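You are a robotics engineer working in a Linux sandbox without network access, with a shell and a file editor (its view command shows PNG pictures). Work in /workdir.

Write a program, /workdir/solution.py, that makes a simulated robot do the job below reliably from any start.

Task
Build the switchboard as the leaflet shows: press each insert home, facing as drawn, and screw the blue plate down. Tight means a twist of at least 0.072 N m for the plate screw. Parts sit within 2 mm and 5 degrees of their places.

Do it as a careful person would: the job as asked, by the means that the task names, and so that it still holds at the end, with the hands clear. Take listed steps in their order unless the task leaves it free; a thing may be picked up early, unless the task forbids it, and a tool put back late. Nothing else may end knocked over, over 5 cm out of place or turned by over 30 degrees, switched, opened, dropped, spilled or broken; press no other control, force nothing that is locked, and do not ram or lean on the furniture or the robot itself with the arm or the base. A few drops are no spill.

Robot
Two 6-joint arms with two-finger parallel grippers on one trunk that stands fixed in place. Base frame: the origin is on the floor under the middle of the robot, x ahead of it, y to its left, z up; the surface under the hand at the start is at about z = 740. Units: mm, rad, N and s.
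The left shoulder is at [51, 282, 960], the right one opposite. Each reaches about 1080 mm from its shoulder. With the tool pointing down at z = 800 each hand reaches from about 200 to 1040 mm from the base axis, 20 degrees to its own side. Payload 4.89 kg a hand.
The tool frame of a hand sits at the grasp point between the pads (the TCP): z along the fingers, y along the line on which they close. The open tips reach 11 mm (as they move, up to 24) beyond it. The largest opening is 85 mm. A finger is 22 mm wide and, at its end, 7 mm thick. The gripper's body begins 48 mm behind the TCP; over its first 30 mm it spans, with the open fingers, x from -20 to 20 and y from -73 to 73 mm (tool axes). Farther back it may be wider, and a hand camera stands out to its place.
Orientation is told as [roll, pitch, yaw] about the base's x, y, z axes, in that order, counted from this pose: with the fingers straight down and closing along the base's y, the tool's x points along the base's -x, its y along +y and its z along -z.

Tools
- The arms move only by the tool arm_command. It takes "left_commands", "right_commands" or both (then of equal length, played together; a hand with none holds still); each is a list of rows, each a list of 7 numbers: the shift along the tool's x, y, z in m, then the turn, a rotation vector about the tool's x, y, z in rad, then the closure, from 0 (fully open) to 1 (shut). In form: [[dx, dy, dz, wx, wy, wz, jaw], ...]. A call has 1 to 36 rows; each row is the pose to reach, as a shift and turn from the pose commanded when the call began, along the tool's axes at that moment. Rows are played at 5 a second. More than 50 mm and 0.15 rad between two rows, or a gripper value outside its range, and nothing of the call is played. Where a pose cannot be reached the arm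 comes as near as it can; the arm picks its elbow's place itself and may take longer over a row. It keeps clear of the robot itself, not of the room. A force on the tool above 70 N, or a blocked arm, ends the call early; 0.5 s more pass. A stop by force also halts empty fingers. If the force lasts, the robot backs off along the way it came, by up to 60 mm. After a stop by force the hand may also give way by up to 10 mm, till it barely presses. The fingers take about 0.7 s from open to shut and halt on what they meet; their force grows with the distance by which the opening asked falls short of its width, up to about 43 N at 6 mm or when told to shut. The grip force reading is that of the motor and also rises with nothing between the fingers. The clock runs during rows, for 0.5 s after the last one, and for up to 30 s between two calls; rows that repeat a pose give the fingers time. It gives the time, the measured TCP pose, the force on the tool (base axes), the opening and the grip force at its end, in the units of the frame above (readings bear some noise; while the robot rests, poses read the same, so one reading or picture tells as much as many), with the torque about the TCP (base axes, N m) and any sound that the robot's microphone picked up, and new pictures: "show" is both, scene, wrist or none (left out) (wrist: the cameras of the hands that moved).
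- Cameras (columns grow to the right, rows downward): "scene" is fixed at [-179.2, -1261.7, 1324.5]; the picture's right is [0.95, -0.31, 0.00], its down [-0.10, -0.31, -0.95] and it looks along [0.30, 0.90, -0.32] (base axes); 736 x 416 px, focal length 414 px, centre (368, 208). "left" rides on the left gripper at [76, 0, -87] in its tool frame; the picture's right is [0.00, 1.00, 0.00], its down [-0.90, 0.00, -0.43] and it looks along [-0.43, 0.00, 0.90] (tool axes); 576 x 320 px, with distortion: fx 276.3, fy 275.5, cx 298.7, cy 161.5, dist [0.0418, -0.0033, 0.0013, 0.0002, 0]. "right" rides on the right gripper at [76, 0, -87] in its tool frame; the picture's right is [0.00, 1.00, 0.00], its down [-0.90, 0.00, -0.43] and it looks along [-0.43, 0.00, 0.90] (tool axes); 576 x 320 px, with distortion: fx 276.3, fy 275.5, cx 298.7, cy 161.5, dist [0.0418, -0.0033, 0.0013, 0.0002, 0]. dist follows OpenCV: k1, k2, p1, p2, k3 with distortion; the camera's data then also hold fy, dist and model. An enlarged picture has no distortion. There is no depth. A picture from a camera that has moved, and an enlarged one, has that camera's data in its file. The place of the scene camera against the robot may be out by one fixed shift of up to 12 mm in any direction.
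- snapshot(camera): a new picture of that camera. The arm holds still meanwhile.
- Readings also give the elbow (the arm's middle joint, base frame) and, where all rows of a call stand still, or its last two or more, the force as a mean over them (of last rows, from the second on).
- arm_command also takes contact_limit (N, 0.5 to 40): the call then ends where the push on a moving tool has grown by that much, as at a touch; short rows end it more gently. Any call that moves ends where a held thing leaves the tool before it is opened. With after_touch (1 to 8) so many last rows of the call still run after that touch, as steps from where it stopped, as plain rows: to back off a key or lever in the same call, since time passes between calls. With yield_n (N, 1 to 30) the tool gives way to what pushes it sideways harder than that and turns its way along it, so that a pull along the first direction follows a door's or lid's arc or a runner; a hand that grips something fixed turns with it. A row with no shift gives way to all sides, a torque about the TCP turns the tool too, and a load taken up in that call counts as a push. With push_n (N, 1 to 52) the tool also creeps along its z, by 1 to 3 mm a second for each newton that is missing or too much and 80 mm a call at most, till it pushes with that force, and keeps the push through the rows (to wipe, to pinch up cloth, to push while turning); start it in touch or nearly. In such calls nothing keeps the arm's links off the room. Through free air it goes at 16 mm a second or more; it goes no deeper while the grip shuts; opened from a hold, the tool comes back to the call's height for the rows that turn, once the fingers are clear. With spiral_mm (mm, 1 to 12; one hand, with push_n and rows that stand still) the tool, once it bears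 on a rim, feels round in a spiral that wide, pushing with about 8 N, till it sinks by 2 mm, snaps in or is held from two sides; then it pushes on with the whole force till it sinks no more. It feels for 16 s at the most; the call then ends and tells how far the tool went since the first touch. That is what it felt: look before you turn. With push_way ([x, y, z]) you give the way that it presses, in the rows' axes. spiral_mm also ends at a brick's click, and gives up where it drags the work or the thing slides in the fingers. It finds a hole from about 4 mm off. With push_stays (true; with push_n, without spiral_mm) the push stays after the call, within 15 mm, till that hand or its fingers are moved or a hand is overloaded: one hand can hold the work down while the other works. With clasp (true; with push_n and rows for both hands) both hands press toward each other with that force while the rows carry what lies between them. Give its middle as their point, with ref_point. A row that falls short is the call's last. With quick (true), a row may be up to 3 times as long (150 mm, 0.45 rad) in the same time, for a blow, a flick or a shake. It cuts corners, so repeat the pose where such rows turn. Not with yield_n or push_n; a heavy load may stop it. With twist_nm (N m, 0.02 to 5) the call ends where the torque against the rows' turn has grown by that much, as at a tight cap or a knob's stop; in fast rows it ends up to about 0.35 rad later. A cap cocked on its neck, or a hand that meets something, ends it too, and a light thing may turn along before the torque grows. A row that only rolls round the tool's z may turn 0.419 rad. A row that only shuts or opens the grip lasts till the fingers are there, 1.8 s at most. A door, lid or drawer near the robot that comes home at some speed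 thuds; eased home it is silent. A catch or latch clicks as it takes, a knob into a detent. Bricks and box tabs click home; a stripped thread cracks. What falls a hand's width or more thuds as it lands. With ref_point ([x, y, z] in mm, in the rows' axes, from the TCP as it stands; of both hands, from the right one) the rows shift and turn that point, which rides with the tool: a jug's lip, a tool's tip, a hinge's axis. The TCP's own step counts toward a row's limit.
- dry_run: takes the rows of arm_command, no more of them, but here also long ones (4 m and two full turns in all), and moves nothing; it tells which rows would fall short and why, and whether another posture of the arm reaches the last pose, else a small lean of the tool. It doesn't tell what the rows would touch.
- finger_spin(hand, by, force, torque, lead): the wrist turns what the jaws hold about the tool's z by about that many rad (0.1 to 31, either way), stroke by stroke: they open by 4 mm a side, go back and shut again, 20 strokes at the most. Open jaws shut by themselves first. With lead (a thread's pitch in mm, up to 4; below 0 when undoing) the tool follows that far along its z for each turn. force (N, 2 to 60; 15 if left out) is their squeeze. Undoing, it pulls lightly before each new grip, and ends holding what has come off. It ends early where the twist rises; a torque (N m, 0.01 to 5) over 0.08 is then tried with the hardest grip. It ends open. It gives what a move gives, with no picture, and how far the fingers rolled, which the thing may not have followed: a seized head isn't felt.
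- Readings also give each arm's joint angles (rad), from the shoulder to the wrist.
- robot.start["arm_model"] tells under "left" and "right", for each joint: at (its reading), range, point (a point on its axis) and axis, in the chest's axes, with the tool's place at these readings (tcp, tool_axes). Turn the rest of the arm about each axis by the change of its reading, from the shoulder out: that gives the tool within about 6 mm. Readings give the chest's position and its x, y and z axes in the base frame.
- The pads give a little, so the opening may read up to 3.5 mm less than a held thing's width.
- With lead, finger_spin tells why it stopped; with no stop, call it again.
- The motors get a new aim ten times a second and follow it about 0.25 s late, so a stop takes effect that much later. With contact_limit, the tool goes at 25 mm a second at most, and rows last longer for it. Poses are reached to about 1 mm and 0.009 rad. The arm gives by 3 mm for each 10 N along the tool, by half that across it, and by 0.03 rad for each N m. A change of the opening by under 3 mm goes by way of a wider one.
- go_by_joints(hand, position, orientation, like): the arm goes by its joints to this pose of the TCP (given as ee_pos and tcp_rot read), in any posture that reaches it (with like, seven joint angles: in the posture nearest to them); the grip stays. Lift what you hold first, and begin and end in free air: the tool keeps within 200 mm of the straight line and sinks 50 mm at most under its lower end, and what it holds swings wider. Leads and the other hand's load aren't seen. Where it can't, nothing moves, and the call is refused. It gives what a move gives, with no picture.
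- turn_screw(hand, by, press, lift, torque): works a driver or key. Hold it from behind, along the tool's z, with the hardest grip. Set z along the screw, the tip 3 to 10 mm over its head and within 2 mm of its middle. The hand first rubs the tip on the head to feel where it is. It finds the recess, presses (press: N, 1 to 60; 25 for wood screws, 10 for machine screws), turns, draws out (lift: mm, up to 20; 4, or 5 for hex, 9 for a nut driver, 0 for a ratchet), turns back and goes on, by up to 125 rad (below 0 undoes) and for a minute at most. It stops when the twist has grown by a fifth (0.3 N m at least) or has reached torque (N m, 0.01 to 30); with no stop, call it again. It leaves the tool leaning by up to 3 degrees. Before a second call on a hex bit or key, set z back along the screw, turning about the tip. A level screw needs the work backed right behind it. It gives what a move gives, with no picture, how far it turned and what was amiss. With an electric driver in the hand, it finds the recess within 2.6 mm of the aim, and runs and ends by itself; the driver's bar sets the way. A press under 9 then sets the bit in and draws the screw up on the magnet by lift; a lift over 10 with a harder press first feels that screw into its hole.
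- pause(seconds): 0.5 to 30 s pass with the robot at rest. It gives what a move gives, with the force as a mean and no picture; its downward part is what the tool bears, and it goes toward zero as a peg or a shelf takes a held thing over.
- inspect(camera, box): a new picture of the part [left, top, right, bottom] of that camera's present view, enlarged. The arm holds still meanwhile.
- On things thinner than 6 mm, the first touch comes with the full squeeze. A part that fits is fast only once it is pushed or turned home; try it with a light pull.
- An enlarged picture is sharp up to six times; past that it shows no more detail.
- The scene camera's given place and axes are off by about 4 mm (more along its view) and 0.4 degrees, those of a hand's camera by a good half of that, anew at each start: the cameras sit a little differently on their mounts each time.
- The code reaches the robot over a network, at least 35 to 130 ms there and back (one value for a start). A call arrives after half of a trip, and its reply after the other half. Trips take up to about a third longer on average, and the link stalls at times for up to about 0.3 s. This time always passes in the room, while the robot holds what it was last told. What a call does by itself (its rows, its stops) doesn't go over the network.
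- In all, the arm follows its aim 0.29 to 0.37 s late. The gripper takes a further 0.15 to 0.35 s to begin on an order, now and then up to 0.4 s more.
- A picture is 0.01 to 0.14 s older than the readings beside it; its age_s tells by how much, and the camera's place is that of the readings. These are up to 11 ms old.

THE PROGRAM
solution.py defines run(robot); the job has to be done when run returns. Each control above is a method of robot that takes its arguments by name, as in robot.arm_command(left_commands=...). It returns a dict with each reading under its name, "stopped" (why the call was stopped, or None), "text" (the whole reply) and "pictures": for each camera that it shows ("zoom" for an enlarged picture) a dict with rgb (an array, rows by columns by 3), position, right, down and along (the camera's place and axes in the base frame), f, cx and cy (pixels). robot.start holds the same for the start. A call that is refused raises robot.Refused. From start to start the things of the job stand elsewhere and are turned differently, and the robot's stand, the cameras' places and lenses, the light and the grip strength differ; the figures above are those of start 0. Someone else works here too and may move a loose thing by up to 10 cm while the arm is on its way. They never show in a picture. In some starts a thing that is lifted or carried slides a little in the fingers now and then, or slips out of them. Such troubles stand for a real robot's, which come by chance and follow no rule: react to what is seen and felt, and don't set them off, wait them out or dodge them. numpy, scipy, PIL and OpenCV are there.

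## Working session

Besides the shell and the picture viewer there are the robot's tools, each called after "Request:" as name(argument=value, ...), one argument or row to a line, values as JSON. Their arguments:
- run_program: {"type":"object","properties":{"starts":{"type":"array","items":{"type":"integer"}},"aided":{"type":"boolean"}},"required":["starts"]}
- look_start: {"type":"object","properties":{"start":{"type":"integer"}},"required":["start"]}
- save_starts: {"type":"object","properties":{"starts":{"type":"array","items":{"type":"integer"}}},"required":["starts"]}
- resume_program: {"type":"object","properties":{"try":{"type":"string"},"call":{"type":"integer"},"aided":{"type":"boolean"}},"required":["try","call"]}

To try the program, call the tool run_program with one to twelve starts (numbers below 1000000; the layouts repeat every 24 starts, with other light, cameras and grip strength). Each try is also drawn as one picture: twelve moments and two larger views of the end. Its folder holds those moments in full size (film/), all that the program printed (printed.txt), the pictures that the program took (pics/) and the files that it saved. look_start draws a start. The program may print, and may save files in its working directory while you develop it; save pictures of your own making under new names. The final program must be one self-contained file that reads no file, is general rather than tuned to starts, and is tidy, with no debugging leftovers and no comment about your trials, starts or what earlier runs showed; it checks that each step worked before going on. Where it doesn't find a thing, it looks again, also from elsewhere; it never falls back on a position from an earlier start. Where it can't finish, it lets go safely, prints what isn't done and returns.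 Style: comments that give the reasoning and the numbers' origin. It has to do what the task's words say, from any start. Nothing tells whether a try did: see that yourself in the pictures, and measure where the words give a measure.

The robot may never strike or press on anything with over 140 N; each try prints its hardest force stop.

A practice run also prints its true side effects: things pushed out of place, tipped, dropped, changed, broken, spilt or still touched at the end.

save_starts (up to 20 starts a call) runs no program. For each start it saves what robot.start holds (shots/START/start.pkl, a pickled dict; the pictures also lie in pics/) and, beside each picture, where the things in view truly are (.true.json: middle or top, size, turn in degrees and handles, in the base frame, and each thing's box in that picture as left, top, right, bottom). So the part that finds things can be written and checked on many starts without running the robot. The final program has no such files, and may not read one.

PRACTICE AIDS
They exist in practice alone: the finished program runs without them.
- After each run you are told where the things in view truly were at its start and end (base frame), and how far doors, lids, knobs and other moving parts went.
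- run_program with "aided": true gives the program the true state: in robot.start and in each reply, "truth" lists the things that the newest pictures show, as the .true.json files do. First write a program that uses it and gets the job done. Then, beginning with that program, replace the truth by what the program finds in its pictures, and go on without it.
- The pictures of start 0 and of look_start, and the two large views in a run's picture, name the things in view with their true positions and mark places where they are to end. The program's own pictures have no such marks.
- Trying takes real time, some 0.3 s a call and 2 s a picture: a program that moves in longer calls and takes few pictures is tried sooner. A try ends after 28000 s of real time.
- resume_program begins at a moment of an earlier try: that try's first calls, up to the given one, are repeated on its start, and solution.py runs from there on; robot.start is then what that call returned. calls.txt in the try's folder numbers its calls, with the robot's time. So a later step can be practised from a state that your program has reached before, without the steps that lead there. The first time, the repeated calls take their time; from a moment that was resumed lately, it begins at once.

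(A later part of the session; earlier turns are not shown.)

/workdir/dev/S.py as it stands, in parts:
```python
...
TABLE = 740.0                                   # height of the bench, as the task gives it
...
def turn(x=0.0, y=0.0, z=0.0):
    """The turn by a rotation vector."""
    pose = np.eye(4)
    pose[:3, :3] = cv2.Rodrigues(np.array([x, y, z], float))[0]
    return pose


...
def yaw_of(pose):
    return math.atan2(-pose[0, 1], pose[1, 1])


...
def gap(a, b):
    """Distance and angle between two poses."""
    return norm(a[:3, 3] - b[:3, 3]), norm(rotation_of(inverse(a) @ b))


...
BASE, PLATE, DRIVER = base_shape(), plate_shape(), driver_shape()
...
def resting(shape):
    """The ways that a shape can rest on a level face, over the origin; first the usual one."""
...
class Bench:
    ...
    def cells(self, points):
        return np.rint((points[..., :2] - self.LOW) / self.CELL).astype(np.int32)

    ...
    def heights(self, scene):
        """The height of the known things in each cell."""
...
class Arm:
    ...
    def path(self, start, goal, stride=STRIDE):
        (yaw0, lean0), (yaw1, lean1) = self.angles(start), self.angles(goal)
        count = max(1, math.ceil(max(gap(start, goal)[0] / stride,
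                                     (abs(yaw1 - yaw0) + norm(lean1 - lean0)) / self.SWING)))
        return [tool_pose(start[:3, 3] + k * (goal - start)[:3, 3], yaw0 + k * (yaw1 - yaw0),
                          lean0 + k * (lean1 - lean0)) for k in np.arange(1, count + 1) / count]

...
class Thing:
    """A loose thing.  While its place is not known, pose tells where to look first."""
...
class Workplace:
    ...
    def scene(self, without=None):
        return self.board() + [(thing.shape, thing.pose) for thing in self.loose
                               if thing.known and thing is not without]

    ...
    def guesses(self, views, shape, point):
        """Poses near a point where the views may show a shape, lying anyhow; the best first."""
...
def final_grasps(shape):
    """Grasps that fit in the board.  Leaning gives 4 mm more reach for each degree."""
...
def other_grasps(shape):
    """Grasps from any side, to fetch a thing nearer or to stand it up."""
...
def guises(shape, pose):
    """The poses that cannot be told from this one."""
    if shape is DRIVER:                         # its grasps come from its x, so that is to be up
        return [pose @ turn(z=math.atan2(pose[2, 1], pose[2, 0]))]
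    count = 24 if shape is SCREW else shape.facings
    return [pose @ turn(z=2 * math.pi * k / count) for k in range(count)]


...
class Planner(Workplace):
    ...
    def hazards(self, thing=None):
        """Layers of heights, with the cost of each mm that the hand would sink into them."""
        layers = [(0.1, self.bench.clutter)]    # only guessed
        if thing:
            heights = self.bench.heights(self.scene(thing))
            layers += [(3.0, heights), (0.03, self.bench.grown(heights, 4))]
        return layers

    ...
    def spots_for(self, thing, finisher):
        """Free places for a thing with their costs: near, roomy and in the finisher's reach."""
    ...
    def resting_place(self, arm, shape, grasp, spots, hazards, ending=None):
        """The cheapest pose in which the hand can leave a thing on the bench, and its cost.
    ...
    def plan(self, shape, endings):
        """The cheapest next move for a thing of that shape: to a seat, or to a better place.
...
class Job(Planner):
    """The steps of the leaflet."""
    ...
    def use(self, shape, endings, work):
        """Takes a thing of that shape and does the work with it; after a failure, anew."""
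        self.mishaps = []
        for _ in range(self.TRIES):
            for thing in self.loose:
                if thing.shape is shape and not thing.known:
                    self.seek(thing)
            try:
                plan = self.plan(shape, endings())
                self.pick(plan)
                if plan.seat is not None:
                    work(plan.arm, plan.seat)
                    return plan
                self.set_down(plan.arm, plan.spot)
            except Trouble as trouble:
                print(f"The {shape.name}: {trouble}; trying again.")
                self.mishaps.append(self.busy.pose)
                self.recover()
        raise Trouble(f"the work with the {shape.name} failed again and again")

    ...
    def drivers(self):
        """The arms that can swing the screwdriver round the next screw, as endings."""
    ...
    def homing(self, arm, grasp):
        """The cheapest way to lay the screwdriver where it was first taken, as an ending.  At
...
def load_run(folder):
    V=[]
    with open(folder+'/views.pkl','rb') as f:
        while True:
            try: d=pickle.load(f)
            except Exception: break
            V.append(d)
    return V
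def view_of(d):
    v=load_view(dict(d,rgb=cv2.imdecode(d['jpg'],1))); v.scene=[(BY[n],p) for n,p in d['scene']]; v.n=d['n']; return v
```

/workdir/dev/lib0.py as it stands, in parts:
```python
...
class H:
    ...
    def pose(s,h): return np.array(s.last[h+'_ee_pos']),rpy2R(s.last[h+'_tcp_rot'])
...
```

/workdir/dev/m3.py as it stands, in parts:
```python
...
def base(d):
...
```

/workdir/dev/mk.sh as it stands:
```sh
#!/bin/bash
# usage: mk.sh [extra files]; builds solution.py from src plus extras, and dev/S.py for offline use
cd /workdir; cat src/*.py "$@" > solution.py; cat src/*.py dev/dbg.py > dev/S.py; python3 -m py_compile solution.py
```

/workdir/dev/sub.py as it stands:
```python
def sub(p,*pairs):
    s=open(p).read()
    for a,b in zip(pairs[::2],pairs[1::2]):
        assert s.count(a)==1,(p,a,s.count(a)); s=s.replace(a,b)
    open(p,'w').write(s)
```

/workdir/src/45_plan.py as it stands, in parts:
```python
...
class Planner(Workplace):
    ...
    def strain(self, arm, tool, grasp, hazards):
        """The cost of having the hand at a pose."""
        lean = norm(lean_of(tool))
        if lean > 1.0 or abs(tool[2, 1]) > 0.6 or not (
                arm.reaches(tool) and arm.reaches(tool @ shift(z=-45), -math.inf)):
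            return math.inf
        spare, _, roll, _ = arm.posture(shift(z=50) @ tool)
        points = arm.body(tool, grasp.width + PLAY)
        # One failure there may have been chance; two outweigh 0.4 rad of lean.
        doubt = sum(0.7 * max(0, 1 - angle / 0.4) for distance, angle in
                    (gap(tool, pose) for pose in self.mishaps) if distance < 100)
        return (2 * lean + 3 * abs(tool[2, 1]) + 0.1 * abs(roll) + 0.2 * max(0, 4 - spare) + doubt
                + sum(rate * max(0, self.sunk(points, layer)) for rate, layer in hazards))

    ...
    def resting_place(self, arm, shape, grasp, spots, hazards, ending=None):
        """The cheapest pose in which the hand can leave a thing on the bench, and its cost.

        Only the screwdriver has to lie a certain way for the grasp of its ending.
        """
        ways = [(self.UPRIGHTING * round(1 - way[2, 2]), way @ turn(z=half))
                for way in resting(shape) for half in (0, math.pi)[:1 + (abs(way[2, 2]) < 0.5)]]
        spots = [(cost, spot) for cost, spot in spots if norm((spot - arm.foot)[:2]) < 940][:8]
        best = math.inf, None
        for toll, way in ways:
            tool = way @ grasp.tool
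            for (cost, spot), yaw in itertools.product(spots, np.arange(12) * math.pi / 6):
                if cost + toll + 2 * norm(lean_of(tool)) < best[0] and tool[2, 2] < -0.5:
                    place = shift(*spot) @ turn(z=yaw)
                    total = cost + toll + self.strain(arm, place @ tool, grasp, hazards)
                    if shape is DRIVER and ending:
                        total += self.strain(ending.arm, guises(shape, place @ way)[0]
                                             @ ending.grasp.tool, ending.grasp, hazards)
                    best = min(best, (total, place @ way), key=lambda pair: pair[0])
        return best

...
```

```bash
cd /workdir && sed -i 's/if lean > 1.0 or abs/if lean > 1.06 or abs/' src/45_plan.py && for d in runs/0[12][0-9]_* runs/03*; do if [ -f $d/out.txt ]; then echo "$d $(grep -c '> pick' $d/out.txt) picks; $(grep -E '^(The|While|Stopped|Not)' $d/out.txt | sed 's/; trying again.//; s/(stopped.*//' | cut -c1-70 | sort | uniq -c | tr -s ' ' | tr '\n' ';')"; fi; done
```

```text
runs/013_start25 0 picks; 
runs/013_start49 0 picks; 
runs/013_start73 0 picks; 
runs/014_start49 0 picks; 
runs/015_start49 0 picks; 
runs/016_start49 0 picks; 
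runs/018_start25 0 picks; 
runs/019_start0 0 picks; 
runs/019_start14 0 picks; 
runs/019_start19 0 picks; 
runs/019_start20 0 picks; 
runs/019_start21 0 picks; 
runs/019_start6 0 picks; 
runs/020_start0 16 picks;  1 Stopped: it was not found on the bench. Not put in: screw, screw, scr; 1 The plate: it does not go down over the inserts; 1 The socket: it is not between the fingers;
runs/020_start1 24 picks;  1 Stopped: the plate could not be put in. Not put in: plate, screw, scr; 2 The plate: it left the fingers; 7 The plate: the left arm stopped short ; 3 The plate: the right arm stopped short ; 1 While getting clear: it left the fingers; 1 While getting clear: nothing bears it;
runs/020_start4 35 picks;  1 Stopped: the plate could not be put in. Not put in: plate, screw, scr; 1 The charging outlet: it does not snap in; 3 The charging outlet: it has swung in the fingers; 2 The charging outlet: it lies otherwise than it seemed from afar; 1 The charging outlet: the fingers closed to 22 mm, not 30; 1 The plate: it does not go down over the inserts; 5 The plate: it left the fingers; 3 The plate: the left arm stopped short ; 3 The plate: the right arm stopped short ; 2 While getting clear: it left the fingers;
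runs/021_start1 5 picks;  1 The screw: it left the fingers; 1 While getting clear: the right arm stopped short ;
runs/021_start2 2 picks; 
runs/021_start3 3 picks; 
runs/021_start5 5 picks;  1 Stopped: a screw did not come tight. Not put in: main switch, pilot l;
runs/022_start1 2 picks;  1 Stopped: the right arm stopped short (). Not put in: pilot lamp, sock;
runs/022_start13 3 picks;  1 The plate: it is not between the fingers;
runs/022_start5 2 picks;  1 Stopped: the right arm stopped short (). Not put in: main switch, pil;
runs/022_start8 2 picks;  1 Stopped: the right arm stopped short (). Not put in: pilot lamp, main;
runs/023_start4 3 picks;  1 Stopped: the right arm stopped short ;
runs/023_start5 3 picks;  1 Stopped: the right arm stopped short ;
runs/023_start8 3 picks; 
runs/024_start4 0 picks;  1 Stopped: the right arm stopped short ;
runs/024_start5 0 picks; 
runs/024_start8 0 picks; 
runs/025_start13 3 picks;  1 Stopped: a screw did not come tight. Not put in: nothing. Screws tig;
runs/025_start5 3 picks;  1 Stopped: the left arm stopped short (). Not put in: nothing. Screws ; 1 The hands are not parked: the left arm stopped short ().; 6 While getting clear: the left arm stopped short ();
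runs/025_start7 2 picks;  1 Stopped: the screw could not be put in. Not put in: nothing. Screws ; 12 The screw: no arm can get at it;
runs/025_start8 3 picks;  1 Stopped: a screw did not come tight. Not put in: nothing. Screws tig;
runs/026_start13 2 picks; 
runs/026_start5 2 picks; 
runs/026_start8 2 picks; 
runs/027_start13 2 picks; 
runs/027_start5 2 picks; 
runs/027_start8 2 picks; 
runs/028_start5 4 picks;  1 Stopped: the work with the screwdriver failed again and again. Not pu;
runs/028_start8 4 picks;  1 The plate: it is not between the fingers;
runs/029_start13 4 picks;  1 Stopped: the work with the screwdriver failed again and again. Not pu; 1 The screwdriver: its tip does not show where it should be;
runs/029_start5 4 picks;  1 Stopped: the work with the screwdriver failed again and again. Not pu; 1 The screwdriver: its tip does not show where it should be;
runs/029_start8 4 picks;  1 Stopped: the work with the screwdriver failed again and again. Not pu; 1 The screwdriver: it left the fingers; 1 The screwdriver: its tip does not show where it should be; 1 While getting clear: it has swung in the fingers;
runs/030_start13 3 picks;  1 Stopped: the work with the screwdriver failed again and again. Not pu; 1 The screwdriver: the right arm stopped short (); 3 While getting clear: the right arm stopped short ;
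runs/030_start5 3 picks;  1 Stopped: the work with the screwdriver failed again and again. Not pu; 1 The screwdriver: the right arm stopped short (); 3 While getting clear: the right arm stopped short ;
runs/031_start13 4 picks; 
runs/031_start20 4 picks; 
runs/031_start5 4 picks;  1 Stopped: it was not found on the bench. Not put in: screwdriver, scre; 1 The screwdriver: it left the fingers;
runs/031_start8 4 picks; 
runs/032_start28 29 picks;  1 Stopped: the work with the screwdriver failed again and again. Not pu; 12 The screwdriver: the right arm stopped short ();
runs/032_start30 8 picks;  1 Stopped: the work with the regulator failed again and again. Not put ; 2 The regulator: it lies otherwise than it seemed from afar; 8 The regulator: no arm can get at it; 2 The regulator: the fingers closed to 0 mm, not 45;
runs/032_start33 22 picks;  1 Stopped: it was not found on the bench. Not put in: screwdriver. Scr; 1 The screwdriver: it left the fingers; 1 While getting clear: nothing bears it; 1 While getting clear: the left arm stopped short ; 3 While getting clear: the right arm stopped short ;
runs/032_start34 22 picks;  1 The screwdriver: it has shifted too far in the fingers;
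runs/032_start43 18 picks;  1 Stopped: it was not found on the bench. Not put in: screwdriver. Scr; 1 The plate: the fingers closed to 0 mm, not 7;
runs/032_start44 23 picks;  1 Stopped: the work with the screw failed again and again. Not put in: ; 12 The screw: no arm reaches its place;
```

```bash
cd /workdir && dev/mk.sh dev/wrap.py && cat > dev/t34.py <<'EOF'
import sys; sys.path.insert(0,'dev')
from S import *
class R: pass
def job_of(folder,view):
    r=R(); r.start=pickle.load(open('shots/%d/start.pkl'%(int(folder.split('start')[1])%24),'rb')); j=Job(r)
    b=np.load('runs/%s/bench.npz'%folder); j.bench.bare,j.bench.open,j.bench.clutter=b['bare'],b['open'],b['clutter']
    j.base=view.scene[0][1]; j.loose=[Thing(s,p) for s,p in view.scene[1:]]
    return j
if __name__=='__main__':
  C=[('032_start28',[146,147,148],(581,-400)),('032_start33',[186,187,188],(712,-392)),('032_start33',[289,290,291],(710,-395)),('031_start5',[105,106,107],(800,80)),('031_start5',[108,109,110],(800,80))]
  RR={}
  for f,ns,p in C:
    if f not in RR: RR={f:load_run('runs/'+f)}
    W=[view_of(RR[f][n]) for n in ns]; j=job_of(f,W[-1]); t0=time.time()
    G=j.guesses(W,DRIVER,np.array([*p,TABLE]))
    print(f,ns,'%.0fs'%(time.time()-t0),[np.r_[g[:3,3],math.degrees(yaw_of(g))].round() for g in G[:3]])
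    if G:
        j.home=guises(DRIVER,G[0])[0]; th=Thing(DRIVER,G[0]); j.loose.append(th); j.mishaps=[j.arms[0].pose]
        t0=time.time(); p=j.plan(DRIVER,j.drivers()); print('   plan',p.cost,p.arm.side,p.seat is not None,p.skew,p.grasp.width,'%.0fs'%(time.time()-t0))
        for g in final_grasps(DRIVER)+other_grasps(DRIVER)[2:4]:
            h=j.homing(p.arm,g); print('   home %.2f'%h.cost,gap(h.seat,j.home))
        print('   rest',j.resting_place(p.arm,DRIVER,final_grasps(DRIVER)[0],j.spots_for(th,p.arm),j.hazards(th))[0])
EOF
python3 dev/t34.py
```

```text
032_start28 [146, 147, 148] 9s [array([ 634., -456.,  745.,    5.]), array([ 331., -500.,  743., -168.])]
   plan 16.18353877819036 right False 0.0 33.0 4s
   home 24.79 (25.785902749643764, 0.20000000000000007)
   home 9.61 (20.0, 3.26114662186387e-18)
   home 9.83 (20.0, 3.26114662186387e-18)
   rest 9.615348661284603
032_start33 [186, 187, 188] 11s [array([ 832., -417.,  743.,  -77.]), array([ 832., -417.,  743.,  -77.])]
   plan 4.634942209281641 right True 0.0 26.0 2s
   home 3.54 (0.0, 2.331069844898597e-18)
   home 1.92 (0.0, 2.331069844898597e-18)
   home 1.96 (0.0, 2.331069844898597e-18)
   rest 9.301159964218257
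032_start33 [289, 290, 291] 11s [array([ 809., -427.,  744.,  -18.]), array([ 809., -427.,  744.,  -18.]), array([ 507., -337.,  746.,  165.])]
   plan 3.5479463067826327 right True 0.0 26.0 0s
   home 3.86 (20.0, 5.236753534697204e-17)
   home 2.03 (20.0, 5.236753534697204e-17)
   home 2.30 (20.0, 5.236753534697204e-17)
   rest 9.304647935300947
031_start5 [105, 106, 107] 12s []
031_start5 [108, 109, 110] 12s [array([767., 113., 745., 163.]), array([767., 112., 739., 164.])]Traceback (most recent call last):
  File "/workdir/dev/t34.py", line 19, in <module>
    t0=time.time(); p=j.plan(DRIVER,j.drivers()); print('   plan',p.cost,p.arm.side,p.seat is not None,p.skew,p.grasp.width,'%.0fs'%(time.time()-t0))
                      ~~~~~~^^^^^^^^^^^^^^^^^^^^
  File "/workdir/dev/S.py", line 1656, in plan
    raise Trouble("no arm can get at it")
S.Trouble: no arm can get at it
```

```bash
cd /workdir && python3 - <<'EOF'
import sys; sys.path.insert(0,'dev')
from sub import sub
sub('src/45_plan.py',
"""        ways = [(self.UPRIGHTING * round(1 - way[2, 2]), way @ turn(z=half))
""","""        usual = resting(shape)[0]
        ways = [(self.UPRIGHTING * round(usual[2, 2] - way[2, 2]), way @ turn(z=half))
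""")
EOF
dev/mk.sh dev/wrap.py; cat > dev/t35.py <<'EOF'
import sys; sys.path.insert(0,'dev')
from t34 import *
ims=[]
for f in sys.argv[1:]:
    V=load_run('runs/'+f); v=view_of(V[min(60,len(V)-1)]); j=job_of(f,v)
    D=[t for t in j.loose if t.shape is DRIVER]; j.loose=D
    th=D[0] if D else Thing(DRIVER,j.base@resting(DRIVER)[0])
    sp=j.spots_for(th,j.arms[0]); print(f,len(sp),[(round(c,2),s[:2]) for c,s in sp[:3]], D and D[0].pose[:3,3])
    im=np.dstack([j.bench.bare*200,j.bench.bare*200,(j.bench.clutter-TABLE).clip(0,255)]).astype(np.uint8)
    im[j.bench.heights(v.scene)>TABLE]=(255,0,0)
    for c,s in sp: cv2.circle(im,tuple(map(int,j.bench.cells(s))),3,(0,0,255),-1)
    ims.append(cv2.resize(im.transpose(1,0,2)[::-1,::-1],None,fx=.6,fy=.6,interpolation=cv2.INTER_AREA))
while len(ims)%2: ims.append(ims[0]*0)
cv2.imwrite('/tmp/maps.png',np.vstack([np.hstack(ims[k:k+2]) for k in range(0,len(ims),2)])[...,::-1])
EOF
python3 dev/t35.py 032_start28 032_start30 032_start33 032_start34 032_start43 032_start44
```

```text
032_start28 32 [(np.float64(0.69), array([580., 200.])), (np.float64(0.69), array([540., 200.])), (np.float64(0.77), array([580., 240.]))] []
032_start30 44 [(np.float64(0.73), array([700., 160.])), (np.float64(0.73), array([ 780., -400.])), (np.float64(0.78), array([ 700., -400.]))] []
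032_start33 61 [(np.float64(0.67), array([ 780., -280.])), (np.float64(0.71), array([ 700., -280.])), (np.float64(0.72), array([ 820., -280.]))] [ 812.3  -404.44  744.4 ]
032_start34 42 [(np.float64(0.68), array([700., 160.])), (np.float64(0.69), array([660., 160.])), (np.float64(0.73), array([ 820., -400.]))] []
032_start43 49 [(np.float64(0.48), array([ 540., -240.])), (np.float64(0.52), array([ 580., -280.])), (np.float64(0.52), array([ 540., -280.]))] []
032_start44 57 [(np.float64(0.46), array([ 900., -440.])), (np.float64(0.6), array([ 940., -440.])), (np.float64(0.71), array([ 900., -480.]))] [1015.95 -571.41  744.31]
```

View /tmp/maps.png

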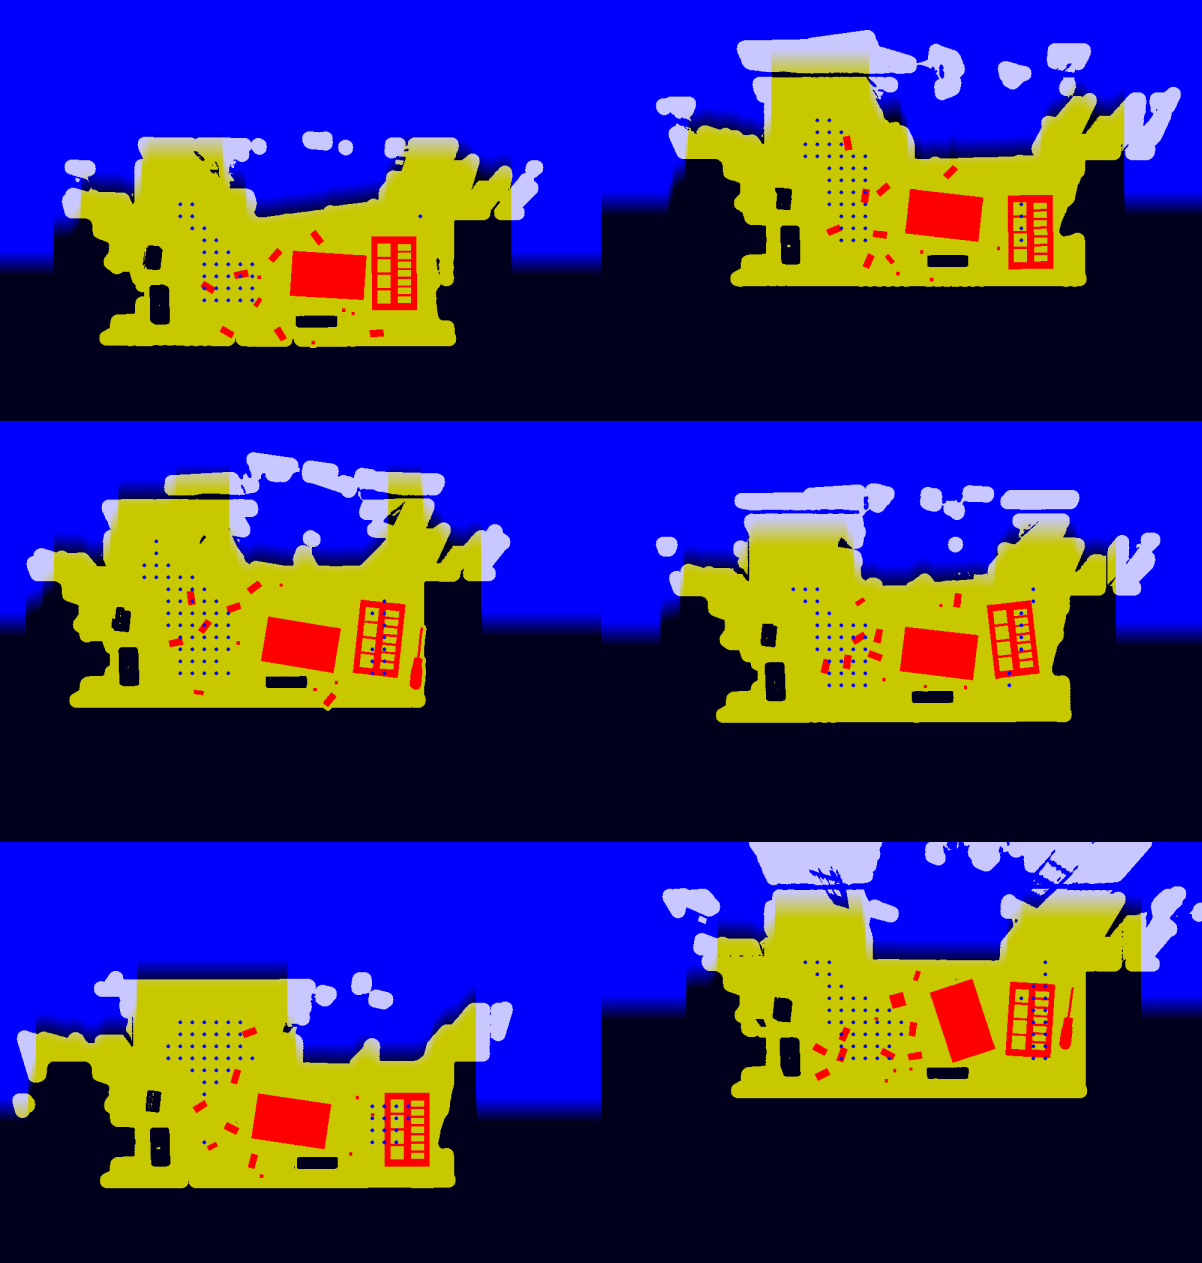

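```bash
cd /workdir && dev/mk.sh dev/wrap.py && df -h . | tail -1 && du -sh runs
```

```text
/dev/vda        252G  4.9G   77G   6% /
3.4G	runs
```

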